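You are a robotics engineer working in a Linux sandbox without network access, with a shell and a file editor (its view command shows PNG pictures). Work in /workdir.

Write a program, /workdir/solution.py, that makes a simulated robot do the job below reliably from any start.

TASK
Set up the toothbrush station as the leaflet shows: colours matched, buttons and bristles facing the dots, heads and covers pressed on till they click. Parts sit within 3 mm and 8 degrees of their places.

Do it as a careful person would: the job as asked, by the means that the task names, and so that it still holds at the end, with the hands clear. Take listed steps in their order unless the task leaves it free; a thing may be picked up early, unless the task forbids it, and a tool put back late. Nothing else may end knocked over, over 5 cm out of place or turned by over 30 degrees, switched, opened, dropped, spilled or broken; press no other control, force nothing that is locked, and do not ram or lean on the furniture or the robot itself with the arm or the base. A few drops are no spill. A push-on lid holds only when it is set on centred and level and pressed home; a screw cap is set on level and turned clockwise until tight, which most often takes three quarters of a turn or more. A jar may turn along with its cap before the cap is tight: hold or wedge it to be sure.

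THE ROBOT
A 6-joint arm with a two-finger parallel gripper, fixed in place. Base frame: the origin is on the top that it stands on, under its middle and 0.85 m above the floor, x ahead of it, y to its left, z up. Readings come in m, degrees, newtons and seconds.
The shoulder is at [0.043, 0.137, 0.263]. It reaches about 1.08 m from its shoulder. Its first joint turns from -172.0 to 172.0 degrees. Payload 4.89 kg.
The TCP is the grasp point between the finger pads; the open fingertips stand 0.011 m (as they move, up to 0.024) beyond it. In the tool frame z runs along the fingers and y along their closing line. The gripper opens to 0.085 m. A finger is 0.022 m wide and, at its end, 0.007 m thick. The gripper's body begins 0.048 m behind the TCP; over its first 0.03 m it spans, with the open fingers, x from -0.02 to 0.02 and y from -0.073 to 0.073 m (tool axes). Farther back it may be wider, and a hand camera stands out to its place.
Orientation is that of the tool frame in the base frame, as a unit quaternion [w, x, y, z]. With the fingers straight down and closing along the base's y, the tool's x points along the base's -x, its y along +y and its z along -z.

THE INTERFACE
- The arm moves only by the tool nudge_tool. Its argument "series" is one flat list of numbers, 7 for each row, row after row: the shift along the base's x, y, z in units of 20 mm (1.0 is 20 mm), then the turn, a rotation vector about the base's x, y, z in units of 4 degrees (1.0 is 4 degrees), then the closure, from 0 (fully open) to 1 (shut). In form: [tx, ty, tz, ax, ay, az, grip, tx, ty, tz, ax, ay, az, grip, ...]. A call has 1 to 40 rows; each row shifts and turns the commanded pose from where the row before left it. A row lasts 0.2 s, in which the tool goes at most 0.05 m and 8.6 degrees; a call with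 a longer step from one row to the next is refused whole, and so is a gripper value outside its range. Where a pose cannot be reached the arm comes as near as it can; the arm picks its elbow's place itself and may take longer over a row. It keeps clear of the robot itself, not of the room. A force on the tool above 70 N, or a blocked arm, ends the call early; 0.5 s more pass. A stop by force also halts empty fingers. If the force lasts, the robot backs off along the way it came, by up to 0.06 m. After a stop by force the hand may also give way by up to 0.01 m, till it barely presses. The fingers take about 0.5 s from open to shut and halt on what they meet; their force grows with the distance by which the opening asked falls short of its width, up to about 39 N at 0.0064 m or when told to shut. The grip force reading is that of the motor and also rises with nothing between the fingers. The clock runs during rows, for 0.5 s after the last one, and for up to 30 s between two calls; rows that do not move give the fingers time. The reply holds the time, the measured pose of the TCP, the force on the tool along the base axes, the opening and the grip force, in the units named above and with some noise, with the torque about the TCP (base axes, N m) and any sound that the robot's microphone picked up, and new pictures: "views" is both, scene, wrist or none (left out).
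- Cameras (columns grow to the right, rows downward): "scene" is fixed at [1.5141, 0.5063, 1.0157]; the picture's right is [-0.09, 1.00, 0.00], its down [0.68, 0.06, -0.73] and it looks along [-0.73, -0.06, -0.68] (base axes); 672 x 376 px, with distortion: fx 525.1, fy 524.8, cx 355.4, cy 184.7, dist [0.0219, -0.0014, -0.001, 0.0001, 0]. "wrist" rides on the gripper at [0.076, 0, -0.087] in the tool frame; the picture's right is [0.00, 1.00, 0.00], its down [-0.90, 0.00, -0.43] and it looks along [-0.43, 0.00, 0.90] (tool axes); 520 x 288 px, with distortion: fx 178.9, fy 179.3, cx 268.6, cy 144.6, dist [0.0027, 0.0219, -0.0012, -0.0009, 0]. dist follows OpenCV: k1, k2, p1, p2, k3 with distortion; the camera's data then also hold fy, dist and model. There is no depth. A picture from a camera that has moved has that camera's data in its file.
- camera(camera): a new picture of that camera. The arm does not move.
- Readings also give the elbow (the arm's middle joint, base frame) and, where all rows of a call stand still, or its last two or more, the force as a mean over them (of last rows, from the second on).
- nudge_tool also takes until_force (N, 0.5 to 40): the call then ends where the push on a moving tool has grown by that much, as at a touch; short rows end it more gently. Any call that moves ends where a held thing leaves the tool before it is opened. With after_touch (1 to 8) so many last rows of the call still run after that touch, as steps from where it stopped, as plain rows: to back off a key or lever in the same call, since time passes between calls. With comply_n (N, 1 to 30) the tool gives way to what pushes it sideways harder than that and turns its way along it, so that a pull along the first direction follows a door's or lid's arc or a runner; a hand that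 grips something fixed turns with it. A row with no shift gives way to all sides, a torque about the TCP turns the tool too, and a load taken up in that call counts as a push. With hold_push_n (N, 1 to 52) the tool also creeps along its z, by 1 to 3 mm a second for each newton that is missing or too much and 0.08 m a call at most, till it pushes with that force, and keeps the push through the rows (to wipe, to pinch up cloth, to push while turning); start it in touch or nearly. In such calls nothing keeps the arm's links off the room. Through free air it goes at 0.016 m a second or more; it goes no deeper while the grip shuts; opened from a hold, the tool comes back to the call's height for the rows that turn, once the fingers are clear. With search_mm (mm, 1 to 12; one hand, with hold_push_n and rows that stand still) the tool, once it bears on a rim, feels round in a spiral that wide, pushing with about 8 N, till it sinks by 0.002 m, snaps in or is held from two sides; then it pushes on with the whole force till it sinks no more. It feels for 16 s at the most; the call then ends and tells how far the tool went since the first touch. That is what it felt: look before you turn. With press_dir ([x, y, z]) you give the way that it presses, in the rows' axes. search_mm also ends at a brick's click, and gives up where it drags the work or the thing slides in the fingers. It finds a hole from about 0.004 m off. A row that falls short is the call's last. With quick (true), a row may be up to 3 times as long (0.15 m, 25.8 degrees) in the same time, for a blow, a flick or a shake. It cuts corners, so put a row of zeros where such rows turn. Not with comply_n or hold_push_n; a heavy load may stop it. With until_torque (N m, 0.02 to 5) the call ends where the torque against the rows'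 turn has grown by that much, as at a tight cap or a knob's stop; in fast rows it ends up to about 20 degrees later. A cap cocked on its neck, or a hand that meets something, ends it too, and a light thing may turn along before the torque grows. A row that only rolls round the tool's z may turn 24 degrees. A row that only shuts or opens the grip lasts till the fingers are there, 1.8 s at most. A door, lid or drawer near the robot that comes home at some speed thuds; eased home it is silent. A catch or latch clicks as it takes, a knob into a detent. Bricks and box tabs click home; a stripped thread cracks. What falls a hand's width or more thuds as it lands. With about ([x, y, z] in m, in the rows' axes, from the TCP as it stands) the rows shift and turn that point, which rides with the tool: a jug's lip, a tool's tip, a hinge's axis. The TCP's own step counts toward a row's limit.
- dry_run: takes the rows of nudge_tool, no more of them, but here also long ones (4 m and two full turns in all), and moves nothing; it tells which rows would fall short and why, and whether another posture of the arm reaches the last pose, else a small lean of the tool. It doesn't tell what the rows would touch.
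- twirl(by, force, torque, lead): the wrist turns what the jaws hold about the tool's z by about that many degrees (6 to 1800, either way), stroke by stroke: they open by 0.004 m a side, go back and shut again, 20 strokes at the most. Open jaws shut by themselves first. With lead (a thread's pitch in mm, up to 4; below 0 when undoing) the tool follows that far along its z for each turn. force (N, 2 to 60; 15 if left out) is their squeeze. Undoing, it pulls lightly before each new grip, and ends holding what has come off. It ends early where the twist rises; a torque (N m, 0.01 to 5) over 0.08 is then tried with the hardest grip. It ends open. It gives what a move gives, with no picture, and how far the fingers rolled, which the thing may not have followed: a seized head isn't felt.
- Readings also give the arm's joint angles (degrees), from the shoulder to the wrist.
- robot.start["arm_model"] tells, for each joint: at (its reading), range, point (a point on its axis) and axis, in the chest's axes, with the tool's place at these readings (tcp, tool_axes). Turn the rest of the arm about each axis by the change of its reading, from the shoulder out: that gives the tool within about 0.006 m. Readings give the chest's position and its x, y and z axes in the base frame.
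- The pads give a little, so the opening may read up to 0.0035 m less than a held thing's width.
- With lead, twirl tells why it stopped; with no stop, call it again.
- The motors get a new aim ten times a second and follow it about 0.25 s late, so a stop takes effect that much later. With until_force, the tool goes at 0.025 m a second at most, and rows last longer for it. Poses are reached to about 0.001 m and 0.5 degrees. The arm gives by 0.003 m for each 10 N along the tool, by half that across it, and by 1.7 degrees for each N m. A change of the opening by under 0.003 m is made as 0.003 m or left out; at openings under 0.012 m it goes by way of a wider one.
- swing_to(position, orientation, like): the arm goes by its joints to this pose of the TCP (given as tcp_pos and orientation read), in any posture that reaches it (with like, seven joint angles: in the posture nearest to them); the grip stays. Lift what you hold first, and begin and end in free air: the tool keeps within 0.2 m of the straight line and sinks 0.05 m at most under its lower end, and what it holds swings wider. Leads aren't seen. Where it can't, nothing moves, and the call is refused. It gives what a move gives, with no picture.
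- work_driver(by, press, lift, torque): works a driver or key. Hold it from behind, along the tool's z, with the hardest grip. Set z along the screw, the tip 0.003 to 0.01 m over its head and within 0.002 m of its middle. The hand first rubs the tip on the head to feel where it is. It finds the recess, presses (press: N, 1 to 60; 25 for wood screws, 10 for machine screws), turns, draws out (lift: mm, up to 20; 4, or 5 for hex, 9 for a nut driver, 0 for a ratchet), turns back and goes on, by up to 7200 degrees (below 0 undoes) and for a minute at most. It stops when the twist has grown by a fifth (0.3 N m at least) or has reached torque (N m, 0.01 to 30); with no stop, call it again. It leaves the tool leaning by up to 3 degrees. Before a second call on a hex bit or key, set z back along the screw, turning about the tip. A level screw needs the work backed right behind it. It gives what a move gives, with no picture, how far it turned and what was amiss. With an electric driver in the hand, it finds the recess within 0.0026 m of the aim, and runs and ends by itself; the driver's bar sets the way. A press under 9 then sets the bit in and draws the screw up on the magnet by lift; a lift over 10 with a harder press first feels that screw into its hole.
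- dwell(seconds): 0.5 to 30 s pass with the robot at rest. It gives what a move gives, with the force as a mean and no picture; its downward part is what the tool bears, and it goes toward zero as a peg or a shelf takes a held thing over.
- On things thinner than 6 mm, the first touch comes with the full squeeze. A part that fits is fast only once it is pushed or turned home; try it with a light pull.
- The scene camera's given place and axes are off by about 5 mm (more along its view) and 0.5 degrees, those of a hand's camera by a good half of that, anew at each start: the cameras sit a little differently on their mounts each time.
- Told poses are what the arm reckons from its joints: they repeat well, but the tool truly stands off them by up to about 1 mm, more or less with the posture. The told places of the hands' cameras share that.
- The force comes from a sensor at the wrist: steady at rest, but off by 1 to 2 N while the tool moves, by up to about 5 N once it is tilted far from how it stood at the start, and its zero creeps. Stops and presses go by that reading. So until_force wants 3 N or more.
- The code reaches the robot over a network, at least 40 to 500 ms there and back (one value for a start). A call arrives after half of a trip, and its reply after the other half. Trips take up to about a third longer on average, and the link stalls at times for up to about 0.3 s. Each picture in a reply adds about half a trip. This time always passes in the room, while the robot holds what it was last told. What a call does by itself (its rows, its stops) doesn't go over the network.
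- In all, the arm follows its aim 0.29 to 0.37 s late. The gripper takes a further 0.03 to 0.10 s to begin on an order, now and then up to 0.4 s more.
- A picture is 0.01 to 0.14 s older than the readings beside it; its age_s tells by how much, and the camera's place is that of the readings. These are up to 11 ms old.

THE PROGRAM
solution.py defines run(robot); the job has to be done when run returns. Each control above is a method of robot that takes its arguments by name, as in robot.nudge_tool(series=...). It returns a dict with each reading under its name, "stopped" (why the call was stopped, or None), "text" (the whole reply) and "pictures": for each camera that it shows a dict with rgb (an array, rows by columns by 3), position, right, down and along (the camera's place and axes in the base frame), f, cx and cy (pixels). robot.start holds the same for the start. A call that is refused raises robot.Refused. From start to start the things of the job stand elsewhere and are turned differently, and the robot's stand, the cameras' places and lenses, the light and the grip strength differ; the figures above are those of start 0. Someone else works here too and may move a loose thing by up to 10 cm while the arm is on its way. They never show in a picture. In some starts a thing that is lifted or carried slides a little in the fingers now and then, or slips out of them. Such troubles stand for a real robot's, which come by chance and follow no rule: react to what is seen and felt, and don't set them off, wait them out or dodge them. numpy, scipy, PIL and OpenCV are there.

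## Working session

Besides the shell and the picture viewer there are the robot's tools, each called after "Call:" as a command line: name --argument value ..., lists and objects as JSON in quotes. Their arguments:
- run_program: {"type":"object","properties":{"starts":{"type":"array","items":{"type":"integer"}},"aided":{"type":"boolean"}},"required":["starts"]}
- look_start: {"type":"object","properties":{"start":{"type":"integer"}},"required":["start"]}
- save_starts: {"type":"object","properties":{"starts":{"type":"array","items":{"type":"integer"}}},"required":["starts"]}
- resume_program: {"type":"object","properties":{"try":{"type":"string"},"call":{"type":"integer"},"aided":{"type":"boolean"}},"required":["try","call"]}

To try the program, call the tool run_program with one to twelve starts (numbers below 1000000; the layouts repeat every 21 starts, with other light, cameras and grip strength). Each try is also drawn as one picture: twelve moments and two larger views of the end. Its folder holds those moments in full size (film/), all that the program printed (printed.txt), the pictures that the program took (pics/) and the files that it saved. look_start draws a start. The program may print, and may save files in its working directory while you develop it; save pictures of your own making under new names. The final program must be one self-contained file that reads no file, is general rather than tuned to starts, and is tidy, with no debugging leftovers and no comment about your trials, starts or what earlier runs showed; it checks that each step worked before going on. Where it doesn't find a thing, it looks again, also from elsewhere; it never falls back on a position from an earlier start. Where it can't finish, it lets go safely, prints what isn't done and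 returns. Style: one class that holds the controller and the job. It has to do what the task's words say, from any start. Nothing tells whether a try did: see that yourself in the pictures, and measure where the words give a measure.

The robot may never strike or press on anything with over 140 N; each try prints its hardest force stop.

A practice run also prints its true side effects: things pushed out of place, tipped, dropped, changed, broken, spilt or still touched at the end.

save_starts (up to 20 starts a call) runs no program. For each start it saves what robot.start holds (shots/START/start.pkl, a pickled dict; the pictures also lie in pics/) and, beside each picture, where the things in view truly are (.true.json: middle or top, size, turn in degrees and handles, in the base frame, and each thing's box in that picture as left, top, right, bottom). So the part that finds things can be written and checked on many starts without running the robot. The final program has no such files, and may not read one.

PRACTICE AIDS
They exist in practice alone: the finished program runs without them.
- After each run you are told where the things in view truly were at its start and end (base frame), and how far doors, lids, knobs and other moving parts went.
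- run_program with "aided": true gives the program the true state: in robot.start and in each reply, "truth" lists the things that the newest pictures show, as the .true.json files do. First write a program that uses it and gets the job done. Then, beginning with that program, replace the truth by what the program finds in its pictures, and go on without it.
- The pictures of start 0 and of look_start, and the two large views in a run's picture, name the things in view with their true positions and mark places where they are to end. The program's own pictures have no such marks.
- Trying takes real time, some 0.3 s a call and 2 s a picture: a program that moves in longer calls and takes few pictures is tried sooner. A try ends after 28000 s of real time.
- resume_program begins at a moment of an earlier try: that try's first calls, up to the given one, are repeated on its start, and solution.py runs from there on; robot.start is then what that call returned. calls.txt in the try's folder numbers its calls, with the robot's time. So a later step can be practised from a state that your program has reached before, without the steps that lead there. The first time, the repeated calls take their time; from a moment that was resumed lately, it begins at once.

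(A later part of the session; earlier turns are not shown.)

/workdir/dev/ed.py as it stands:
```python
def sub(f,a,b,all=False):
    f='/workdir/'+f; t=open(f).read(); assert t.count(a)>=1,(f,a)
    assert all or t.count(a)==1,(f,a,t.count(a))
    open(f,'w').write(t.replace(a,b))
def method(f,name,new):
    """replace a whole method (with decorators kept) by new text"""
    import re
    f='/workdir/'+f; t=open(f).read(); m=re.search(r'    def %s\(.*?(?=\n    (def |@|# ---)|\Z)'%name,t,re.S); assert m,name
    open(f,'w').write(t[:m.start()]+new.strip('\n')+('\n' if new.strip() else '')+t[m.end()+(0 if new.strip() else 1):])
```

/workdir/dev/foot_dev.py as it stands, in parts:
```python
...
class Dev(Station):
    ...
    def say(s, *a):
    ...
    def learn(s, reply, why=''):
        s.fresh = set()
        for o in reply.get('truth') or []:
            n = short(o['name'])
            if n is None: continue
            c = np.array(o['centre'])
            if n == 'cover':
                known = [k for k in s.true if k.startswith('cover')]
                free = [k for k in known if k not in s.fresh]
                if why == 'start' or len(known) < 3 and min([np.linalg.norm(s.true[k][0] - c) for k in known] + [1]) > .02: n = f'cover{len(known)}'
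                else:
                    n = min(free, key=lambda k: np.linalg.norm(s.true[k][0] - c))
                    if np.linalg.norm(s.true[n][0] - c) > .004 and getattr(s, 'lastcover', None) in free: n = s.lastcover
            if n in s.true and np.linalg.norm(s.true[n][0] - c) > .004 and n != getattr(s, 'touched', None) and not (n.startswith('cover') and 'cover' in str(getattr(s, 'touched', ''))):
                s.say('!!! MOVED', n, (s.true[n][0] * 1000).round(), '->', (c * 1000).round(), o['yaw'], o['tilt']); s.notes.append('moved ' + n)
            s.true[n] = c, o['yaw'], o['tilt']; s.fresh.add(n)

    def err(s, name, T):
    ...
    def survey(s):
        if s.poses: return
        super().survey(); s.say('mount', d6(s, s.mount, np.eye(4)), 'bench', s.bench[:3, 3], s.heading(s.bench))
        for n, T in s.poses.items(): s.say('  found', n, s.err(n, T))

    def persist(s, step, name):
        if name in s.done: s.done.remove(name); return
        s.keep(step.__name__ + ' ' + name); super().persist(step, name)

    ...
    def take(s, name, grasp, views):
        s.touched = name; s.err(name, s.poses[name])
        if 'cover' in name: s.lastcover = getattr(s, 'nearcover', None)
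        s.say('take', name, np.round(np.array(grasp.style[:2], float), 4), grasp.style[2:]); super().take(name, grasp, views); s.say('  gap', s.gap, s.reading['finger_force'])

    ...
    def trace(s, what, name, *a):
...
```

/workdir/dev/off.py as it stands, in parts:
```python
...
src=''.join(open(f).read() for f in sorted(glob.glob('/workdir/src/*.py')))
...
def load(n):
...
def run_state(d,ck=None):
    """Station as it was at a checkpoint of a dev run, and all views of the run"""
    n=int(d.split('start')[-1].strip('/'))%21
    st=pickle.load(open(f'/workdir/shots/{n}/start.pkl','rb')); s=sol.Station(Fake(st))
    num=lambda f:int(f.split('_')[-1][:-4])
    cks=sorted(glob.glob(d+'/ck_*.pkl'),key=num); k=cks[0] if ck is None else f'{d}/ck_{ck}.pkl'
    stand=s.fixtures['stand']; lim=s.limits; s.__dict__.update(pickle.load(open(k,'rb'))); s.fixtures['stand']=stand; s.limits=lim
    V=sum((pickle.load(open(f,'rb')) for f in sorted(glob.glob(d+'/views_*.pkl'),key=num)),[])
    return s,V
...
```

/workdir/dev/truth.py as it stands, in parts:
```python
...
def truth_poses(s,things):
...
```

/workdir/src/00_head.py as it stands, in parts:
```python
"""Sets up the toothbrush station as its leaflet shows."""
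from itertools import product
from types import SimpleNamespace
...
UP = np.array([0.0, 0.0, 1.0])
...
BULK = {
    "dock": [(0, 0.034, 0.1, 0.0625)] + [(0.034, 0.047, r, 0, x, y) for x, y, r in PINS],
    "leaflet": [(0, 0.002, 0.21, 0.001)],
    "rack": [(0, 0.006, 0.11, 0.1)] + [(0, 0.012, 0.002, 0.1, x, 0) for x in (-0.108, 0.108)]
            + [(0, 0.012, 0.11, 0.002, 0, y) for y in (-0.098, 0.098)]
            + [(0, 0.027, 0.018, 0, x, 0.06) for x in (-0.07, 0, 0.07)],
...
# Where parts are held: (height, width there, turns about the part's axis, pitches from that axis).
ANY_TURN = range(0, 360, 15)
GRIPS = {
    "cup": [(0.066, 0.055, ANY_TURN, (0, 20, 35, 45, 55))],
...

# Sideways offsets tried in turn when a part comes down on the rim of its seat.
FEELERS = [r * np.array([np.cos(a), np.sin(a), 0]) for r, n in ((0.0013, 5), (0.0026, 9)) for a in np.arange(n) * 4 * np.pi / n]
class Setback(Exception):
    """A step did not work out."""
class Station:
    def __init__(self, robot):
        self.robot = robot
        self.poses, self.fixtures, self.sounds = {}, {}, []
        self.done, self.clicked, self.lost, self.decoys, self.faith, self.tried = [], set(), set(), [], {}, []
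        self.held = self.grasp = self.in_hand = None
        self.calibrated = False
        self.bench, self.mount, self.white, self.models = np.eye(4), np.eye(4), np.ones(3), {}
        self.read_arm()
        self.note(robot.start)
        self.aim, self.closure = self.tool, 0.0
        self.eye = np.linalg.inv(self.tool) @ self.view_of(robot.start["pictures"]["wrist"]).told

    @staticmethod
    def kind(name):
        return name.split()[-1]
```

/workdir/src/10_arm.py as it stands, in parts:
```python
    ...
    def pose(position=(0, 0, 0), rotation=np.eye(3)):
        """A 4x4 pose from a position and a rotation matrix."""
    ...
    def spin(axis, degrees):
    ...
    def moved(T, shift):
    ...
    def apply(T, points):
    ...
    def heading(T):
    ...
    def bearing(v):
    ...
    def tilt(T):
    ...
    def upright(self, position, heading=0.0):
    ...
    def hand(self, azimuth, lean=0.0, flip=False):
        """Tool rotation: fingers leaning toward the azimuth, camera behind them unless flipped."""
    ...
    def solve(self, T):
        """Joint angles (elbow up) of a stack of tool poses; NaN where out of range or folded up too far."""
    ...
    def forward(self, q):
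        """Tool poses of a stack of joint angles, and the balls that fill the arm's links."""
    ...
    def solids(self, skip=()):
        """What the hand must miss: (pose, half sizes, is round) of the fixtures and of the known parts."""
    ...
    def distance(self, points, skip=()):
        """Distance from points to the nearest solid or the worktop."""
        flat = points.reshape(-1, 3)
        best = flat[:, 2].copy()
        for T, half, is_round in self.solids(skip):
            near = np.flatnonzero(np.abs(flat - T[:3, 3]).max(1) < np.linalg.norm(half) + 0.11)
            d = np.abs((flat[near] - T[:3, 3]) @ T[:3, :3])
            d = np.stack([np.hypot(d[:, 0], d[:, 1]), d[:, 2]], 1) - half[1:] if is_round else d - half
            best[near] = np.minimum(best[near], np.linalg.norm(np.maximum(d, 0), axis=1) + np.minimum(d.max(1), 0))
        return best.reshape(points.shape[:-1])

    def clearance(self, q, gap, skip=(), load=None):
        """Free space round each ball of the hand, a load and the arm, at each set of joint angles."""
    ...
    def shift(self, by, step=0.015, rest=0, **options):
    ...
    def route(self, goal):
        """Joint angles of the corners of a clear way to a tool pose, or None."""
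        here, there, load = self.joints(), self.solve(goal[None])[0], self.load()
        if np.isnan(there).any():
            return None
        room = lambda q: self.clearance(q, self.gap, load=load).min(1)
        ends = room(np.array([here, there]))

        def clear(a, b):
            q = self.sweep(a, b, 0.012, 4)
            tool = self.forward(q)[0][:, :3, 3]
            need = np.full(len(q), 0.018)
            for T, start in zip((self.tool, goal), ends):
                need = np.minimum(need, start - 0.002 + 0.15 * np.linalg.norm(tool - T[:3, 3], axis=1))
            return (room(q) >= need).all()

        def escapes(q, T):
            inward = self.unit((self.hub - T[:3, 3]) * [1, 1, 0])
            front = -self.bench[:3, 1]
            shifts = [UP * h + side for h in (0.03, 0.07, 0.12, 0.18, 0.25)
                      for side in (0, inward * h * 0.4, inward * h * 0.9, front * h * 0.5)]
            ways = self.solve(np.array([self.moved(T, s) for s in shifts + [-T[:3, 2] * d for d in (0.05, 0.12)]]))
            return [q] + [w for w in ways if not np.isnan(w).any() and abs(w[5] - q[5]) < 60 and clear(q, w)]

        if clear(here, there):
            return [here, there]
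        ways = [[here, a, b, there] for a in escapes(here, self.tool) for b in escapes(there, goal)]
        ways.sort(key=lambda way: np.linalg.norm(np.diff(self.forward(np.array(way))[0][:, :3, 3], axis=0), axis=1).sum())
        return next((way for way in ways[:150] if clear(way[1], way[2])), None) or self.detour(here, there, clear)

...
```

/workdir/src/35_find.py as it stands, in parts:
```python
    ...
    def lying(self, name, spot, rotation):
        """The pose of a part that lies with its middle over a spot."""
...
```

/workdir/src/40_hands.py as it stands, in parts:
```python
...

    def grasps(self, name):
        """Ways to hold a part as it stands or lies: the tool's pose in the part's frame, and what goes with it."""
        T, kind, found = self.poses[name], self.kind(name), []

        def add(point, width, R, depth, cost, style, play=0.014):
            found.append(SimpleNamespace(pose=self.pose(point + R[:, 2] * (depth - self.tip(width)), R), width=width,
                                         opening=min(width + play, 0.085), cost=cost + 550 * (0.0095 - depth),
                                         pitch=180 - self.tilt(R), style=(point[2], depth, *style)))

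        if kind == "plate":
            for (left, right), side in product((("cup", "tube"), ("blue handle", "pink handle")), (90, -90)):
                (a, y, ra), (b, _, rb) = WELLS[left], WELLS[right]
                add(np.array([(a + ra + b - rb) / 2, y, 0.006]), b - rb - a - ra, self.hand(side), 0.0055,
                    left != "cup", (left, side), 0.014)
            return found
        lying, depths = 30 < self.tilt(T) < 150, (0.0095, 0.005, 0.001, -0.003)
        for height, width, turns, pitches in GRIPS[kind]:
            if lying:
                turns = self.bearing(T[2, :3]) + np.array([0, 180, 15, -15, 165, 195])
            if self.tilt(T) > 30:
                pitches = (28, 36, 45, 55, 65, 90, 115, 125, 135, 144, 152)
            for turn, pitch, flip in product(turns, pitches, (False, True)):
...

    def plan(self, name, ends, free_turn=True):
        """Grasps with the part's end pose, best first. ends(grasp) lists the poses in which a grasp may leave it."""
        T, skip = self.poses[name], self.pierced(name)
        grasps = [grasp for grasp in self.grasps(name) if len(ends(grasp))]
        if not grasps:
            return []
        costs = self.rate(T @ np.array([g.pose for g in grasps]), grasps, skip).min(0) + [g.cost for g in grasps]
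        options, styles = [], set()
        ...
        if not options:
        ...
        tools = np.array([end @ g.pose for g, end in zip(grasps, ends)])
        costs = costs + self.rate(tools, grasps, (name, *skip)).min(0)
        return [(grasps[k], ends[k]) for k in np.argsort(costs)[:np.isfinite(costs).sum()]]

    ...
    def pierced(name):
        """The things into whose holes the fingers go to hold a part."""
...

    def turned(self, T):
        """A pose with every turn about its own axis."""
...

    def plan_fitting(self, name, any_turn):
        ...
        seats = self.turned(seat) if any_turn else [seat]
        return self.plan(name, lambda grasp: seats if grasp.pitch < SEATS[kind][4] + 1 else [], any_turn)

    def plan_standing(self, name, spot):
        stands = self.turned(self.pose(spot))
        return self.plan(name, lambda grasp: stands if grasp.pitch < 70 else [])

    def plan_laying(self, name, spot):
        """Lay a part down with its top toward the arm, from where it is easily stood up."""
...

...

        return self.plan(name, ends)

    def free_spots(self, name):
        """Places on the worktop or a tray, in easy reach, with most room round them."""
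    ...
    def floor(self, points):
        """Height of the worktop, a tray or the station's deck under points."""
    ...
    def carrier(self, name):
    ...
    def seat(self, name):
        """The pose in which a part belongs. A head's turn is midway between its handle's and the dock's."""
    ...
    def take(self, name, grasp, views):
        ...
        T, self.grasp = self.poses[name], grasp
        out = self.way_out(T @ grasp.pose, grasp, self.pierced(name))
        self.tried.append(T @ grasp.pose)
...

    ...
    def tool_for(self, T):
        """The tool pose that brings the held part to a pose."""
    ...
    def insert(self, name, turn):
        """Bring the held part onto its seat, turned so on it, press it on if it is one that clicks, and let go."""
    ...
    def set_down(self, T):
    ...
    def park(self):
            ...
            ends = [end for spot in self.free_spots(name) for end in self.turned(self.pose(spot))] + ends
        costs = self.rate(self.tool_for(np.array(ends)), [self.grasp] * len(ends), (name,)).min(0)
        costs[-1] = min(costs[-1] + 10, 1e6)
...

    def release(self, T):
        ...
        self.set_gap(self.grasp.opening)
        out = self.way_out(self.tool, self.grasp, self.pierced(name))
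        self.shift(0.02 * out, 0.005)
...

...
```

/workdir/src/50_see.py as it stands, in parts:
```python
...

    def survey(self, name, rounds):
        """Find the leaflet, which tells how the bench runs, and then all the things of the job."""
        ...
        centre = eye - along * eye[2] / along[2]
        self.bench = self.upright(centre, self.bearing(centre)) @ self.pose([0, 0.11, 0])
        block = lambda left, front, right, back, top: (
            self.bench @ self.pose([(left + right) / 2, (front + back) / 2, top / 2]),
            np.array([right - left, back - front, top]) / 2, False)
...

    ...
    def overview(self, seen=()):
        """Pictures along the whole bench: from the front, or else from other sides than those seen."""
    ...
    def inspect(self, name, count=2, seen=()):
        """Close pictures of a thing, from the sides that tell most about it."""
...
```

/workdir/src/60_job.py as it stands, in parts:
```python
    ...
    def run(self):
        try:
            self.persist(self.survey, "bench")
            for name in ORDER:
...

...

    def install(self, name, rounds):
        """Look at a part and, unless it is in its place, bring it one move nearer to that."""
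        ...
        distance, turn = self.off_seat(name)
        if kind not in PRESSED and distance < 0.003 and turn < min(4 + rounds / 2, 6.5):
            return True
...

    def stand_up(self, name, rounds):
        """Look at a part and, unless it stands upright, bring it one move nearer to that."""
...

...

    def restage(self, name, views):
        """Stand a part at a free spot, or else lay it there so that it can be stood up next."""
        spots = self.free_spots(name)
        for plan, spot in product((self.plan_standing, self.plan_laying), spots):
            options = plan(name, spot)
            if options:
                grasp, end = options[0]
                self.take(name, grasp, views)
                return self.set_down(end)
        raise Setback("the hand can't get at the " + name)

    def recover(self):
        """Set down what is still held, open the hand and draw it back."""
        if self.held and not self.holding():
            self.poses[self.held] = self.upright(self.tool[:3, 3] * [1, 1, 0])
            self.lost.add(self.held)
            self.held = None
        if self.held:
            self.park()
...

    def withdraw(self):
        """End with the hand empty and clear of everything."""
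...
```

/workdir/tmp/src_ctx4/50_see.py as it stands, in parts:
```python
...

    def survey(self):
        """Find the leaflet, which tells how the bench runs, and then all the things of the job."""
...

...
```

```bash
cd /workdir && python - <<'E'
import sys; sys.path.insert(0,'dev')
from ed import *
sub('src/50_see.py','    def survey(self, name, rounds):','    def survey(self):')
sub('src/50_see.py','''        self.bench = self.upright(centre, self.bearing(centre)) @ self.pose([0, 0.11, 0])
''','''        self.bench = self.upright(centre, self.bearing(centre)) @ self.pose([0, 0.11, 0])
        self.poses.clear()
''')
sub('src/60_job.py','self.persist(self.survey, "bench")','self.persist(self.survey)')
method('src/60_job.py','persist','''
    def persist(self, step, *part):
        """Repeat a step until it finds its work done, clearing up after each setback."""
        setbacks, troubled = 0, False
        for self.round in range(16):
            try:
                if troubled:
                    self.recover()
                troubled = False
                if step(*part):
                    return
            except (Setback, self.robot.Refused) as trouble:
                self.trace("SETBACK", part, trouble)
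                print("Setback:", trouble)
                setbacks, troubled = setbacks + 1, True
                if setbacks > 7:
                    break
        raise Setback("too many tries at the " + (part[0] if part else "survey of the bench"))
''')
sub('src/60_job.py','def install(self, name, rounds):','def install(self, name):')
sub('src/60_job.py','def stand_up(self, name, rounds):','def stand_up(self, name):')
sub('src/60_job.py','4 + rounds / 2','4 + self.round / 2')
sub('src/00_head.py','self.calibrated = False','self.calibrated, self.round = False, 0')
sub('src/60_job.py','''            self.poses[self.held] = self.upright(self.tool[:3, 3] * [1, 1, 0])
            self.lost.add(self.held)
            self.held = None
        if self.held:''','''            self.mislay()
        if self.held:''')
sub('src/60_job.py','''    def withdraw(self):''','''    def mislay(self):
        """Guess where a part fell: back to where it came from, onto its seat, or else somewhere under the hand."""
        name, self.held = self.held, None
        under = (self.tool @ self.in_hand)[:3, 3] * [1, 1, 0]
        unpressed = self.moved(self.seat(name), HEAD_TRAVEL * UP * (self.kind(name) == "head"))
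        places = [T for T in (self.grasp.source, unpressed) if np.linalg.norm(T[:2, 3] - under[:2]) < 0.012]
        self.poses[name] = places[0] if places else self.upright(under)
        if not places:
            self.lost.add(name)

    def withdraw(self):''')
sub('src/00_head.py','''# Sideways offsets''','''# How far a head that is only set on its shaft stands above its seat.
HEAD_TRAVEL = 0.01

# Sideways offsets''')
sub('dev/foot_dev.py','''        if s.poses: return
        super().survey();''','''        if s.calibrated: return True
        super().survey();''')
sub('dev/foot_dev.py','''s.say('  found', n, s.err(n, T))
''','''s.say('  found', n, s.err(n, T))
        return True
''')
sub('dev/foot_dev.py','''    def persist(s, step, name):
        if name in s.done: s.done.remove(name); return
''','''    def persist(s, step, name=None):
        if name is None: return super().persist(step)
        if name in s.done: s.done.remove(name); return
''')
sub('dev/foot_dev.py',"np.round(np.array(grasp.style[:2], float), 4), grasp.style[2:])","grasp.style[1] * 1000, grasp.style[2:])")
sub('dev/foot_dev.py',"""            if n in s.true and np.linalg.norm""","""            if n in s.true and np.linalg.norm""")
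sub('dev/off.py',"s.fixtures['stand']=stand;","s.fixtures['stand']=stand; s.calibrated='tray' in s.poses;")
E
cat tmp/t22.py
```

```text
import sys; sys.path.insert(0,'dev')
from off import *
import json
for n in range(21):
    st=pickle.load(open(f'shots/{n}/start.pkl','rb')); s=sol.Station(Fake(st))
    tr=[]
    for f in glob.glob(f'shots/{n}/pics/*.true.json'):
        j=json.load(open(f)); j=j if isinstance(j,list) else j.get('things',j)
        for o in j:
            if not any(o['name']==p['name'] and np.allclose(o['centre'],p['centre']) for p in tr): tr.append(o)
    P=truth_poses(s,tr)
    hd=round(s.heading(P['plate'])/45)*45 if 'plate' in P else 0
    B=s.upright([.06,0,0],hd)@s.pose([.62,.099,0]); I=np.linalg.inv(B)
    f=lambda k:(lambda T:'%s(%d,%d%s)'%(k[0]+k.split()[-1][:2],*(s.middle(k,T)[:2]*1000),' L%d'%s.heading(T) if s.tilt(T)>30 else ' y%d'%s.heading(T) if k in('dock','tube','plate') else ''))(I@P[k]) if k in P else '-'
    print(n,hd,' '.join(f(k) for k in('dock','plate','cup','tube','pink ring',*sol.COVERS)))
```

```bash
cd /workdir && sed -n '/stand_up/,/install blue handle/p' runs/017_start4/dev.log | cut -c1-150; grep -h "locate .* cover" runs/017_*/dev.log | awk '{print $NF, $(NF-5), $(NF-4), $(NF-6)}' | grep -o "^t[0-9]*/[0-9]*" | sort | uniq -c; grep -h "locate .* cover" runs/017_*/dev.log | grep -o "margin [0-9.]*" | sort | uniq -c | head -12
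```

```text
[114 287s] == ck stand_up third cover
[119 308s] locate third cover 2 share 0.88 n131 margin 0.19 err[0.2 0.8 0.3] t89/90
[119 308s] take third cover [ 0. -0.] (55, True)
[122 319s] examine third cover 3 share 0.86 n178 err[0.2 0.8 0. ] t88/90
[128 330s] load third cover kept err[0.4 0.8 0. ] t88/90 | fit err[0.5 0.2 0.9] t90/90 share 0.49 n68
[128 330s]   gap 0.0247 39.8
[130 339s] load third cover kept err[0.7 0.1 0.2] t0/3 | fit err[ 0.9 -0.8 -0.5] t2/3 share 0.63 n67
[141 364s] locate third cover 2 share 0.69 n110 margin 0.28 err[ 0.6  0.8 -0.5] t1/0
[141 364s] == ck install blue handle
     22 t0/0
     18 t1/0
      1 t180/0
      2 t2/0
      1 t81/77
      1 t88/90
      8 t89/90
      3 t90/90
      1 t91/89
     12 t91/90
      7 t92/90
      1 t93/89
      1 t93/90
      1 t94/90
      1 margin 0.00
      1 margin 0.01
      1 margin 0.02
      2 margin 0.03
      2 margin 0.04
      2 margin 0.05
      1 margin 0.06
      1 margin 0.07
      2 margin 0.08
      1 margin 0.09
      1 margin 0.10
      1 margin 0.11
```

```bash
cd /workdir && grep "found.*cover" runs/017_start*/dev.log | cut -c1-120 | awk '{print $1,$5,$6,$NF}' | column -c 200; python - <<'E'
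import sys; sys.path.insert(0,'dev')
from off import *
s,V=run_state('runs/017_start4')
last={}
for v in V:
    c=[(np.round(o['centre'],3).tolist(),o['yaw'],o['tilt']) for o in v.truth if 'cover' in o['name']]
    if c!=last: print(v.n,c)
    last=c
D=pickle.load(open('runs/017_start4/ck_182.pkl','rb')); print({k:v for k,v in D['true'].items() if 'cover' in k})
E
```

```text
3 [([0.685, -0.539, 0.03], -45.0, 0), ([0.707, -0.576, 0.019], 103.0, 90), ([0.755, -0.609, 0.03], -45.0, 0)]
38 [([0.685, -0.539, 0.03], -45.0, 0), ([0.701, -0.578, 0.019], -166.0, 90), ([0.755, -0.609, 0.03], -45.0, 0)]
128 [([0.684, -0.539, 0.084], -47.0, 1), ([0.701, -0.578, 0.073], -167.0, 90), ([0.755, -0.609, 0.03], -45.0, 0)]
130 [([0.629, -0.491, 0.106], 2.0, 88), ([0.634, -0.481, 0.063], -114.0, 3), ([0.755, -0.609, 0.03], -45.0, 0)]
139 [([0.632, -0.509, 0.024], 78.0, 180), ([0.634, -0.483, 0.024], -114.0, 0), ([0.755, -0.609, 0.03], -45.0, 0)]
{'cover0': (array([ 0.634, -0.483,  0.024]), -114.0, 0), 'cover1': (array([ 0.632, -0.509,  0.024]), 78.0, 180), 'cover2': (array([ 0.755, -0.609,  0.03 ]), -45.0, 0)}bash: column: command not found
```

```bash
cd /workdir && python - <<'E'
import sys; sys.path.insert(0,'dev')
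from ed import *
method('src/40_hands.py','rate','''
    def rate(self, name, tools, grasps, skip=()):
        """What it costs to hold a part at tool poses, the open hand passing upward or back along the fingers."""
        steps, skip = (0.025, 0.06), (*skip, *(("plate", "dock") if name == "plate" else ()))
        q = self.solve(np.array([tools] + [self.moved(tools, d * UP) for d in steps]
                                + [tools @ self.pose([0, 0, -d]) for d in steps]))
        widths = np.array([grasp.width for grasp in grasps])
        cost = np.full((2, len(grasps)), np.inf)
        for width in set(widths):
            these = (widths == width) & (np.ptp(q[:3, :, 5], axis=0) < 60)
            if these.any():
                room = self.clearance(q[:, these].reshape(-1, 6), width + PLAY, skip).reshape(5, these.sum(), -1)
                shut = self.clearance(q[:2, these].reshape(-1, 6), width - 0.002, (name, *skip)).reshape(2, these.sum(), -1)
                room = np.minimum([room[:3].min(0), room[[0, 3, 4]].min(0)], shut.min(0))
                least = room.min(2)
                tight = np.sqrt(np.exp(-np.maximum(room, 0) / 0.005).sum(2)) + 2500 * np.clip(0.001 - least, 0, None)
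                cost[:, these] = np.where(least > -0.0025, 2 * tight + np.abs(q[0, these, 5]) / 200
                                          + np.clip(35 - q[0, these, 2], 0, None) / 20, np.inf)
        for tool in self.tried:
            cost += 3 * np.clip(1 - np.linalg.norm((tools - tool)[:, :3] * [1, 1, 1, 25], axis=(1, 2)), 0, 1)
        return cost
''')
method('src/40_hands.py','way_out','''
    def way_out(self, name, tool):
        """The direction in which the open hand best leaves a part, and comes to it."""
        upward, backward = self.rate(name, tool[None], [self.grasp])[:, 0]
        return UP if upward < backward else -tool[:3, 2]
''')
t=open('src/40_hands.py').read()
i=t.index('    @staticmethod\n    def pierced'); j=t.index('    def turned')
open('src/40_hands.py','w').write(t[:i]+t[j:])
sub('src/40_hands.py','T, skip = self.poses[name], self.pierced(name)','T = self.poses[name]')
sub('src/40_hands.py','self.rate(T @ np.array([g.pose for g in grasps]), grasps, skip)','self.rate(name, T @ np.array([g.pose for g in grasps]), grasps)')
sub('src/40_hands.py','self.rate(tools, grasps, (name, *skip))','self.rate(name, tools, grasps, (name,))')
sub('src/40_hands.py','self.way_out(T @ grasp.pose, grasp, self.pierced(name))','self.way_out(name, T @ grasp.pose)')
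sub('src/40_hands.py','self.way_out(self.tool, self.grasp, self.pierced(name))','self.way_out(name, self.tool)')
sub('src/40_hands.py','self.rate(self.tool_for(np.array(ends)), [self.grasp] * len(ends), (name,))','self.rate(name, self.tool_for(np.array(ends)), [self.grasp] * len(ends))')
sub('src/40_hands.py','def add(point, width, R, depth, cost, style, play=0.014):','def add(point, width, R, depth, cost, style):')
sub('src/40_hands.py','opening=min(width + play, 0.085)','opening=width + PLAY')
sub('src/40_hands.py','left != "cup", (left, side), 0.014)','left != "cup", (left, side))')
sub('src/00_head.py','''ANY_TURN = range(0, 360, 15)
''','''# The fingers come and go wider than that by the play.
ANY_TURN, PLAY = range(0, 360, 15), 0.014
''')
E
cat > dev/plansim.py <<'E'
"""kinematic dry run of the whole job with true poses: python dev/plansim.py <layouts> <drop probability> <seed>"""
import sys,json; sys.path.insert(0,'/workdir/dev')
from off import *
from types import SimpleNamespace as NS
UP=sol.UP
class Rob:
    class Refused(Exception): pass
    def __init__(s,st): s.start=st
class Sim(sol.Station):
    def __init__(s,n,pdrop,seed):
        st=pickle.load(open(f'/workdir/shots/{n}/start.pkl','rb')); super().__init__(Rob(st)); s.n=n; s.pdrop=pdrop; s.rng=np.random.default_rng(seed*100+n); s.log=[]; s.rows=0; s.q=super().joints()
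        tr=[]
        for f in glob.glob(f'/workdir/shots/{n}/pics/*.true.json'):
            j=json.load(open(f)); j=j if isinstance(j,list) else j.get('things',j)
            for o in j:
                if not any(o['name']==p['name'] and np.allclose(o['centre'],p['centre']) for p in tr): tr.append(o)
        s.P=truth_poses(s,tr)
    def survey(s):
        P=s.P; hd=round(s.heading(P['plate'])/45)*45; B=s.upright([.06,0,0],hd)@s.pose([.62,.099,0]); I=np.linalg.inv(B)
        c=sum(P[k+' ring'][:3,3] for k in sol.COLOURS)/3
        s.bench=B@s.pose([0,(s.apply(I,P['plate'][:3,3])[1]+.168+s.apply(I,c)[1]+.195)/2,0])
        block = lambda left, front, right, back, top: (s.bench @ s.pose([(left + right) / 2, (front + back) / 2, top / 2]), np.array([right - left, back - front, top]) / 2, False)
        s.fixtures["leaflet"] = [(s.bench @ sol.LEAFLET @ s.pose([0, 0.152, -0.006]), np.array([0.213, 0.156, 0.008]), False)]
        s.fixtures["clutter"] = [block(-0.55, 0.02, -0.21, 0.4, 0.16), block(-0.55, 0.22, 0.8, 0.4, 0.22), block(-0.8, 0.28, 0.8, 0.6, 1.2)]
        P['tray']=P['plate']@s.pose([.042,.035,0]); P['tray'][2,3]=0; P['rack']=s.upright(c*[1,1,0],s.heading(P['blue ring']))@s.pose([0,.06,0]); P['dock'][2,3]=0
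        s.poses=dict(P); s.calibrated=True; s.shift(max(0.36 - s.tool[2, 3], 0) * UP); s.log.append(f'ov{len(s.overview())}'); return True
    def follow(s,path,**o):
        s.rows+=len(path); s.aim=s.tool=path[-1]; q=s.solve(s.tool[None])[0]
        if np.isnan(q).any(): s.log.append('!NaNq')
        else: s.q=q
    def joints(s): return s.q
    def set_gap(s,g): s.gap=g
    def grip(s,name): s.gap=s.grasp.width
    def snap(s): return NS(told=s.tool@s.eye)
    def gone(s,*a): return False
    def examine(s,*a): return True
    def recheck(s,name):
        c=s.carrier(name)
        if len(s.inspect(c))<2: s.log.append('!fewviews '+c)
    def locate(s,name):
        v=s.inspect(name)
        if len(v)<2+(s.kind(name) in('head','tube') and s.tilt(s.poses[name])<30): s.log.append(f'!views{len(v)} '+name)
        return v
    def holding(s): return True
    def detour(s,*a):
        t=time.time(); r=super().detour(*a); s.log.append(f'detour{len(r) if r else None}/{time.time()-t:.0f}s'); return r
    def check_load(s):
        if s.rng.random()<s.pdrop and s.held!='plate':
            name,s.held=s.held,None; src=s.grasp.source; k=s.kind(name)
            for _ in range(300):
                p=src[:3,3]+s.rng.normal(0,.035,3); p[2]=s.floor(p)
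                if s.apply(np.linalg.inv(s.bench),p)[1]<-.24: continue
                T=s.upright(p) if k=='ring' else s.lying(name,p,s.spin(UP,s.rng.uniform(0,360))@s.spin([0,1,0],90)@s.spin(UP,s.rng.uniform(0,360)))
                h,r=sol.BULK[k][-1][1],sol.BULK[k][0][2]
                pts=s.apply(T,[[0,0,z] for z in np.linspace(r*.6,h-r*.6,8)]) if k!='ring' else T[None,:3,3]+.01*UP
                if s.distance(pts,(name,)).min()>r*.9-.002: s.poses[name]=T; break
            s.log.append('DROP'); raise sol.Setback('drop')
    def take(s,name,g,views):
        s.log.append(f"{name[0]}{s.kind(name)[:2]}{'L' if s.tilt(s.poses[name])>30 else ''}:{g.pitch:.0f}/{g.style[1]*1000:.0f}"); super().take(name,g,views)
    def feel_in(s,T,lead,caught): s.follow([s.tool_for(T)]); return True
    def lower(s,T,h): s.follow([s.tool_for(T)])
    def push(s,f): return True
    def trace(s,what,*a):
        if what=='SETBACK' and str(a[1])!='drop': s.log.append('!'+str(a[1]))
if __name__=='__main__':
    import io,contextlib
    for n in eval(sys.argv[1]):
        t=time.time(); s=Sim(n,float(sys.argv[2]),int(sys.argv[3]))
        with contextlib.redirect_stdout(io.StringIO()): s.run()
        print(n,'OK' if len(s.done)==15 else 'FAIL',f'{time.time()-t:.0f}s',' '.join(s.log),flush=True)
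E
export OMP_NUM_THREADS=1; (python dev/plansim.py "range(0,21,2)" 0 0 > tmp/ps0.txt 2>&1 &) ; sleep 1; timeout 570 python dev/plansim.py "range(1,21,2)" 0 0 > tmp/ps1.txt 2>&1; cat tmp/ps0.txt tmp/ps1.txt
```

```text
0 OK 146s ov4 ppl:0/6 ccu:45/10 !views2 tube ttu:45/10 bha:0/10 pha:0/10 gha:15/10 bri:0/10 pri:15/10 gri:0/10 bhe:15/10 phe:0/10 ghe:0/10 fco:0/10 sco:0/10 tco:15/10
2 OK 193s ov4 ppl:0/6 ccu:45/10 ttu:45/10 fcoL:45/-3 scoL:55/-3 bha:0/10 pha:0/10 gha:15/10 bri:0/10 pri:15/10 gri:0/10 bhe:15/10 phe:0/10 ghe:0/10 fco:0/10 detour3/0s detour4/1s sco:0/10 tco:15/10
4 OK 172s ov4 ppl:0/6 ccu:45/10 !views2 tube ttu:45/10 scoL:90/5 scoL:55/5 bha:0/10 pha:0/10 gha:15/10 bri:0/10 pri:0/10 gri:0/10 bhe:15/10 phe:0/10 ghe:0/10 detour5/0s fco:0/10 detour5/0s sco:0/10 tco:15/10
1 OK 148s ov4 ppl:0/6 ccu:20/10 ttu:55/10 bha:0/10 pha:0/10 gha:0/10 bri:0/10 pri:0/10 gri:0/10 bhe:0/10 phe:0/10 ghe:0/10 detour4/0s fco:0/10 sco:0/10 tco:0/10
3 OK 177s ov4 ppl:0/6 ccu:20/10 ttu:0/10 fcoL:65/1 scoL:90/5 scoL:45/5 tcoL:90/5 tcoL:45/5 bha:0/10 detour5/1s pha:0/10 gha:15/10 bri:0/10 pri:15/10 gri:0/10 bhe:15/10 phe:0/10 ghe:0/10 fco:0/10 sco:0/10 tco:0/10
5 OK 185s ov4 ppl:0/6 ccu:45/10 !views2 tube ttu:35/5 scoL:90/5 scoL:65/-3 tcoL:65/1 bha:0/10 pha:0/10 gha:0/10 bri:0/10 detour5/0s pri:0/10 gri:0/10 bhe:0/10 detour3/0s phe:0/10 ghe:0/10 detour3/0s fco:0/10 sco:0/10 tco:0/10
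```

```bash
cd /workdir && pkill -f plansim; export OMP_NUM_THREADS=1; python -c "
import sys,cProfile,pstats; sys.path.insert(0,'dev')
from plansim import *
s=Sim(2,0,0); cProfile.run('s.run()','tmp/prof'); pstats.Stats('tmp/prof').sort_stats('cumtime').print_stats(22)" | cut -c1-150 | tail -32
```

```text
Thu Dec 31 22:32:39 2026    tmp/prof

         140044846 function calls (140044838 primitive calls) in 232.247 seconds

   Ordered by: cumulative time
   List reduced from 269 to 22 due to restriction <22>

   ncalls  tottime  percall  cumtime  percall filename:lineno(function)
        1    0.000    0.000  232.248  232.248 {built-in method builtins.exec}
        1    0.000    0.000  232.248  232.248 <string>:1(<module>)
        1    0.000    0.000  232.248  232.248 /workdir/tmp/sol.py:1437(run)
       18    0.001    0.000  232.233   12.902 /workdir/tmp/sol.py:1453(persist)
      120    0.015    0.000  214.604    1.788 /workdir/tmp/sol.py:404(travel)
      120    0.024    0.000  214.318    1.786 /workdir/tmp/sol.py:354(route)
       24    0.001    0.000  212.805    8.867 /workdir/tmp/sol.py:1471(install)
    29537    0.835    0.000  203.942    0.007 /workdir/tmp/sol.py:362(clear)
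     1404    0.399    0.000  189.991    0.135 /workdir/tmp/sol.py:370(escapes)
    29866    2.419    0.000  182.138    0.006 /workdir/tmp/sol.py:262(clearance)
    29657    0.141    0.000  167.720    0.006 /workdir/tmp/sol.py:359(<lambda>)
    29917   41.439    0.001  163.072    0.005 /workdir/tmp/sol.py:251(distance)
       47    0.178    0.004  156.824    3.337 /workdir/tmp/sol.py:433(look)
       38    0.001    0.000  156.458    4.117 /workdir/tmp/sol.py:1362(inspect)
       28    0.000    0.000  108.401    3.871 /workdir/dev/plansim.py:40(locate)
  5371830   92.723    0.000   92.723    0.000 {method 'reduce' of 'numpy.ufunc' objects}
  2885217    1.148    0.000   86.262    0.000 {method 'max' of 'numpy.ndarray' objects}
       10    0.000    0.000   48.058    4.806 /workdir/dev/plansim.py:37(recheck)
   114741    8.064    0.000   45.312    0.000 /workdir/tmp/sol.py:205(forward)
       17    0.000    0.000   43.574    2.563 /workdir/tmp/sol.py:1156(hover)
       15    0.000    0.000   40.237    2.682 /workdir/tmp/sol.py:1190(insert)
```

```bash
cd /workdir && python - <<'E'
import sys; sys.path.insert(0,'dev')
from ed import *
sub('src/10_arm.py','for a in escapes(here, self.tool) for b in escapes(there, goal)]','for a, b in product(escapes(here, self.tool), escapes(there, goal))]')
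sub('src/10_arm.py','''        ways.sort(key=lambda way: np.linalg.norm(np.diff(self.forward(np.array(way))[0][:, :3, 3], axis=0), axis=1).sum())
        return next((way for way in ways[:150] if clear(way[1], way[2])), None) or self.detour(here, there, clear)''',
'''        corners = self.forward(np.concatenate(ways))[0][:, :3, 3].reshape(-1, 4, 3)
        shortest = np.argsort(np.linalg.norm(np.diff(corners, axis=1), axis=2).sum(1))[:150]
        return next((ways[k] for k in shortest if clear(*ways[k][1:3])), None) or self.detour(here, there, clear)''')
sub('src/10_arm.py','''        best = flat[:, 2].copy()
        for T, half, is_round in self.solids(skip):
            near = np.flatnonzero(np.abs(flat - T[:3, 3]).max(1) < np.linalg.norm(half) + 0.11)
            d =''','''        x, y, z = flat.T.copy()
        best = z.copy()
        for T, half, is_round in self.solids(skip):
            reach = np.abs(T[:3, :3]) @ half + 0.11
            near = np.flatnonzero((np.abs(x - T[0, 3]) < reach[0]) & (np.abs(y - T[1, 3]) < reach[1]) & (z < T[2, 3] + reach[2]))
            if not len(near):
                continue
            d =''')
sub('src/10_arm.py','''            best[near] = np.minimum(best[near], np.linalg.norm(np.maximum(d, 0), axis=1) + np.minimum(d.max(1), 0))''',
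'''            outside = np.sqrt((np.maximum(d, 0) ** 2).sum(0))
            best[near] = np.minimum(best[near], outside + np.minimum(d.max(0), 0))''')
sub('src/10_arm.py','''            d = np.abs((flat[near] - T[:3, 3]) @ T[:3, :3])
            d = np.stack([np.hypot(d[:, 0], d[:, 1]), d[:, 2]], 1) - half[1:] if is_round else d - half
''','''            d = np.abs(T[:3, :3].T @ (flat[near] - T[:3, 3]).T)
            d = np.array([np.hypot(d[0], d[1]), d[2]]) - half[1:, None] if is_round else d - half[:, None]
''')
E
export OMP_NUM_THREADS=1; (timeout 570 python dev/plansim.py "range(0,21,2)" 0 0 > tmp/ps0.txt 2>&1 &) ; sleep 1; timeout 570 python dev/plansim.py "range(1,21,2)" 0 0 > tmp/ps1.txt 2>&1; sleep 20; cat tmp/ps0.txt tmp/ps1.txt | sed -e 's/ [bpg]\(ha\|ri\|he\):\(0\|15\)\/10//g; s/ [fst]co:\(0\|15\)\/10//g; s/ov4 ppl:0\/6//'
```

```text
0 OK 10s  ccu:45/10 !views2 tube ttu:45/10
2 OK 13s  ccu:45/10 ttu:45/10 fcoL:45/-3 scoL:55/-3 detour3/0s detour4/0s
4 OK 14s  ccu:45/10 !views2 tube ttu:45/10 scoL:90/5 scoL:55/5 detour5/0s detour5/0s
6 OK 17s  ccu:45/10 ttu:35/10 scoL:55/-3 tcoL:90/5 tcoL:90/5 tcoL:90/5 tcoL:125/5 tcoL:115/5 tcoL:90/5 tcoL:45/5
8 OK 13s  ccu:45/10 ttu:45/10 scoL:65/-3 detour5/0s detour4/0s detour3/0s detour5/1s
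10 OK 14s  ccu:45/10 ttu:35/10 scoL:55/1 tcoL:55/1
12 OK 14s  ccu:45/10 ttu:35/10 scoL:90/-3 scoL:65/5 detour4/0s
14 OK 13s  ccu:45/10 ttu:45/10 detour4/0s fcoL:90/5 detour4/1s fcoL:55/5 detour6/0s
16 OK 12s  ccu:45/10 !views2 tube ttu:45/10
18 OK 13s  ccu:45/10 ttu:45/10 tcoL:28/5
20 OK 10s  ccu:45/10 ttu:45/10 detour3/0s
1 OK 10s  ccu:20/10 ttu:55/10 detour4/0s
3 OK 15s  ccu:20/10 ttu:0/10 fcoL:65/1 scoL:90/5 scoL:45/5 tcoL:90/5 tcoL:45/5 detour5/0s
5 OK 15s  ccu:45/10 !views2 tube ttu:35/5 scoL:90/5 scoL:65/-3 tcoL:65/1 detour5/0s detour3/0s detour3/0s
7 OK 12s  ccu:45/10 ttu:35/10 scoL:55/1 detour3/0s detour3/0s
9 OK 11s  ccu:45/10 !views2 tube ttu:45/10
11 OK 15s  ccu:55/10 !views2 tube ttu:45/10 fcoL:55/1 scoL:90/5 scoL:45/5 tcoL:55/5
13 OK 15s  ccu:45/10 ttu:45/10 fcoL:45/1 scoL:115/5 scoL:55/5 tcoL:90/5 tcoL:65/-3
15 OK 13s  ccu:45/10 ttu:45/10 scoL:36/5
17 OK 17s  ccu:45/10 ttu:35/10 scoL:115/5 scoL:90/5 scoL:65/-3 detour4/0s
19 OK 11s  ccu:45/10 ttu:45/10 detour4/0s detour3/0s
```

```bash
cd /workdir && python - <<'E'
import sys; sys.path.insert(0,'dev')
from ed import *
method('src/60_job.py','restage','''
    def restage(self, name, views):
        """Stand a part at a free spot, or else lay it there so that it can be stood up next."""
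        spots = self.free_spots(name)
        standing = (option for spot in spots for option in self.plan_standing(name, self.poses[name], spot))
        laying = [(option, spot) for spot in spots for option in self.plan_laying(name, spot)[:12]]
        promising = (option for option, spot in laying if self.plan_standing(name, option[1], spot))
        for grasp, end in chain(standing, promising, (option for option, _ in laying)):
            self.take(name, grasp, views)
            return self.set_down(end)
        raise Setback("the hand can't get at the " + name)
''')
sub('src/00_head.py','from itertools import product','from itertools import chain, product')
sub('src/40_hands.py','''    def grasps(self, name):
        """Ways to hold a part as it stands or lies: the tool's pose in the part's frame, and what goes with it."""
        T, kind, found = self.poses[name], self.kind(name), []''','''    def grasps(self, name, T):
        """Ways to hold a part that stands or lies so: the tool's pose in the part's frame, and what goes with it."""
        kind, found = self.kind(name), []''')
sub('src/40_hands.py','''    def plan(self, name, ends, free_turn=True):''','''    def plan(self, name, T, ends, free_turn=True):''')
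sub('src/40_hands.py','''        T = self.poses[name]
        grasps = [grasp for grasp in self.grasps(name) if''','''        grasps = [grasp for grasp in self.grasps(name, T) if''')
sub('src/40_hands.py','return self.plan(name, lambda grasp: seats','return self.plan(name, self.poses[name], lambda grasp: seats')
sub('src/40_hands.py','''    def plan_standing(self, name, spot):
        stands = self.turned(self.pose(spot))
        return self.plan(name, lambda grasp: stands if grasp.pitch < 70 else [])''','''    def plan_standing(self, name, T, spot):
        """Stand a part that is posed so on a spot."""
        stands, before = self.turned(self.pose(spot)), self.poses[name]
        self.poses[name] = T
        options = self.plan(name, T, lambda grasp: stands if grasp.pitch < 70 else [])
        self.poses[name] = before
        return options''')
sub('src/40_hands.py','return self.plan(name, ends)','return self.plan(name, T, ends)')
E
export OMP_NUM_THREADS=1; (timeout 570 python dev/plansim.py "range(0,21,2)" .15 1 > tmp/ps0.txt 2>&1 &) ; sleep 1; timeout 570 python dev/plansim.py "range(1,21,2)" .15 1 > tmp/ps1.txt 2>&1; sleep 20; cat tmp/ps0.txt tmp/ps1.txt | sed -e 's/ [bpg]\(ha\|ri\|he\):\(0\|15\)\/10//g; s/ [fst]co:\(0\|15\)\/10//g; s/ov4 ppl:0\/6//; s/ detour[0-9]\/[01]s//g; s/ !views2 tube//'
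```

```text
0 FAIL 5s  ccu:45/10 DROP !the hand can't get at the cup !the hand can't get at the cup !the hand can't get at the cup !the hand can't get at the cup !the hand can't get at the cup !the hand can't get at the cup !the hand can't get at the cup
2 FAIL 16s  ccu:45/10 ttu:45/10 fcoL:45/-3 scoL:55/-3 DROP !the hand can't get at the blue handle !the hand can't get at the blue handle !the hand can't get at the blue handle !the hand can't get at the blue handle !the hand can't get at the blue handle !the hand can't get at the blue handle !the hand can't get at the blue handle
4 FAIL 5s  ccu:45/10 DROP ccuL:45/10 DROP !the hand can't get at the cup !the hand can't get at the cup !the hand can't get at the cup !the hand can't get at the cup !the hand can't get at the cup !the hand can't get at the cup
6 FAIL 4s  ccu:45/10 DROP !the hand can't get at the cup !the hand can't get at the cup !the hand can't get at the cup !the hand can't get at the cup !the hand can't get at the cup !the hand can't get at the cup !the hand can't get at the cup
8 FAIL 7s  ccu:45/10 DROP ccuL:55/10 ttu:45/10 scoL:65/-3 DROP !the hand can't get at the second cover !the hand can't get at the second cover !the hand can't get at the second cover !the hand can't get at the second cover !the hand can't get at the second cover !the hand can't get at the second cover !the hand can't get at the second cover
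10 OK 22s  ccu:45/10 ttu:35/10 scoL:55/1 DROP scoL:55/-3 DROP scoL:65/-3 scoL:65/1 tcoL:55/1 DROP pri:45/-3
12 OK 34s  ccu:45/10 DROP ccuL:115/1 DROP ccuL:125/5 ccuL:55/5 ttu:35/10 scoL:90/-3 DROP scoL:90/-3 scoL:55/-3 DROP tcoL:115/5 tcoL:65/5 DROP tcoL:90/5 tcoL:65/1
14 FAIL 22s  ccu:45/10 ttu:45/10 fcoL:90/5 fcoL:55/5 DROP fcoL:90/5 fcoL:55/5 DROP fcoL:65/1 DROP fcoL:115/-3 DROP fcoL:65/5 DROP fcoL:55/1 DROP !the hand can't get at the pink handle !the hand can't get at the pink handle !the hand can't get at the pink handle !the hand can't get at the pink handle !the hand can't get at the pink handle !the hand can't get at the pink handle !the hand can't get at the pink handle
16 OK 12s  ccu:45/10 ttu:45/10 DROP DROP DROP
18 FAIL 15s  ccu:45/10 ttu:45/10 DROP ttuL:115/-3 DROP ttuL:55/10 tcoL:28/5 DROP !the hand can't get at the blue handle !the hand can't get at the blue handle !the hand can't get at the blue handle !the hand can't get at the blue handle !the hand can't get at the blue handle !the hand can't get at the blue handle !the hand can't get at the blue handle
20 FAIL 11s  ccu:45/10 ttu:45/10 DROP !NaNq !the hand can't get at the green handle !the hand can't get at the green handle !the hand can't get at the green handle !the hand can't get at the green handle !the hand can't get at the green handle !the hand can't get at the green handle !the hand can't get at the green handle
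1 OK 17s  ccu:20/10 ttu:55/10 DROP DROP DROP tcoL:115/1 tcoL:65/-3
3 FAIL 14s  ccu:20/10 ttu:0/10 DROP !the hand can't get at the tube !the hand can't get at the tube !the hand can't get at the tube !the hand can't get at the tube !the hand can't get at the tube !the hand can't get at the tube !the hand can't get at the tube
5 OK 22s  ccu:45/10 DROP ccuL:135/-3 ccuL:65/10 ccu:0/10 ttu:35/5 scoL:90/-3 scoL:45/1 tcoL:65/1
7 FAIL 16s  ccu:45/10 ttu:35/10 DROP ttuL:45/-3 DROP ttuL:65/10 scoL:55/1 DROP !the hand can't get at the green handle !the hand can't get at the green handle !the hand can't get at the green handle !the hand can't get at the green handle !the hand can't get at the green handle !the hand can't get at the green handle !the hand can't get at the green handle
9 FAIL 26s  ccu:45/10 ttu:45/10 DROP DROP DROP DROP gheL:115/-3 gheL:45/-3 DROP !the hand can't get at the green head !the hand can't get at the green head !the hand can't get at the green head !the hand can't get at the green head !the hand can't get at the green head !the hand can't get at the green head
11 FAIL 8s  ccu:55/10 ttu:45/10 DROP !the hand can't get at the tube !the hand can't get at the tube !the hand can't get at the tube !the hand can't get at the tube !the hand can't get at the tube !the hand can't get at the tube !the hand can't get at the tube
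13 FAIL 4s  ccu:45/10 DROP !the hand can't get at the cup !the hand can't get at the cup !the hand can't get at the cup !the hand can't get at the cup !the hand can't get at the cup !the hand can't get at the cup !the hand can't get at the cup
15 FAIL 9s  ccu:45/10 ttu:45/10 DROP ttuL:125/5 DROP !the hand can't get at the tube !the hand can't get at the tube !the hand can't get at the tube !the hand can't get at the tube !the hand can't get at the tube !the hand can't get at the tube
17 FAIL 19s  ccu:45/10 ttu:35/10 scoL:115/5 scoL:65/-3 DROP phaL:55/-3 DROP !the hand can't get at the pink handle !the hand can't get at the pink handle !the hand can't get at the pink handle !the hand can't get at the pink handle !the hand can't get at the pink handle !the hand can't get at the pink handle
19 FAIL 11s  ccu:45/10 DROP ccuL:135/-3 DROP ccuL:135/-3 ccuL:55/10 ttu:45/10 DROP !the hand can't get at the tube !the hand can't get at the tube !NaNq !the hand can't get at the tube !the hand can't get at the tube !NaNq !the hand can't get at the tube !the hand can't get at the tube !NaNq !the hand can't get at the tube
```

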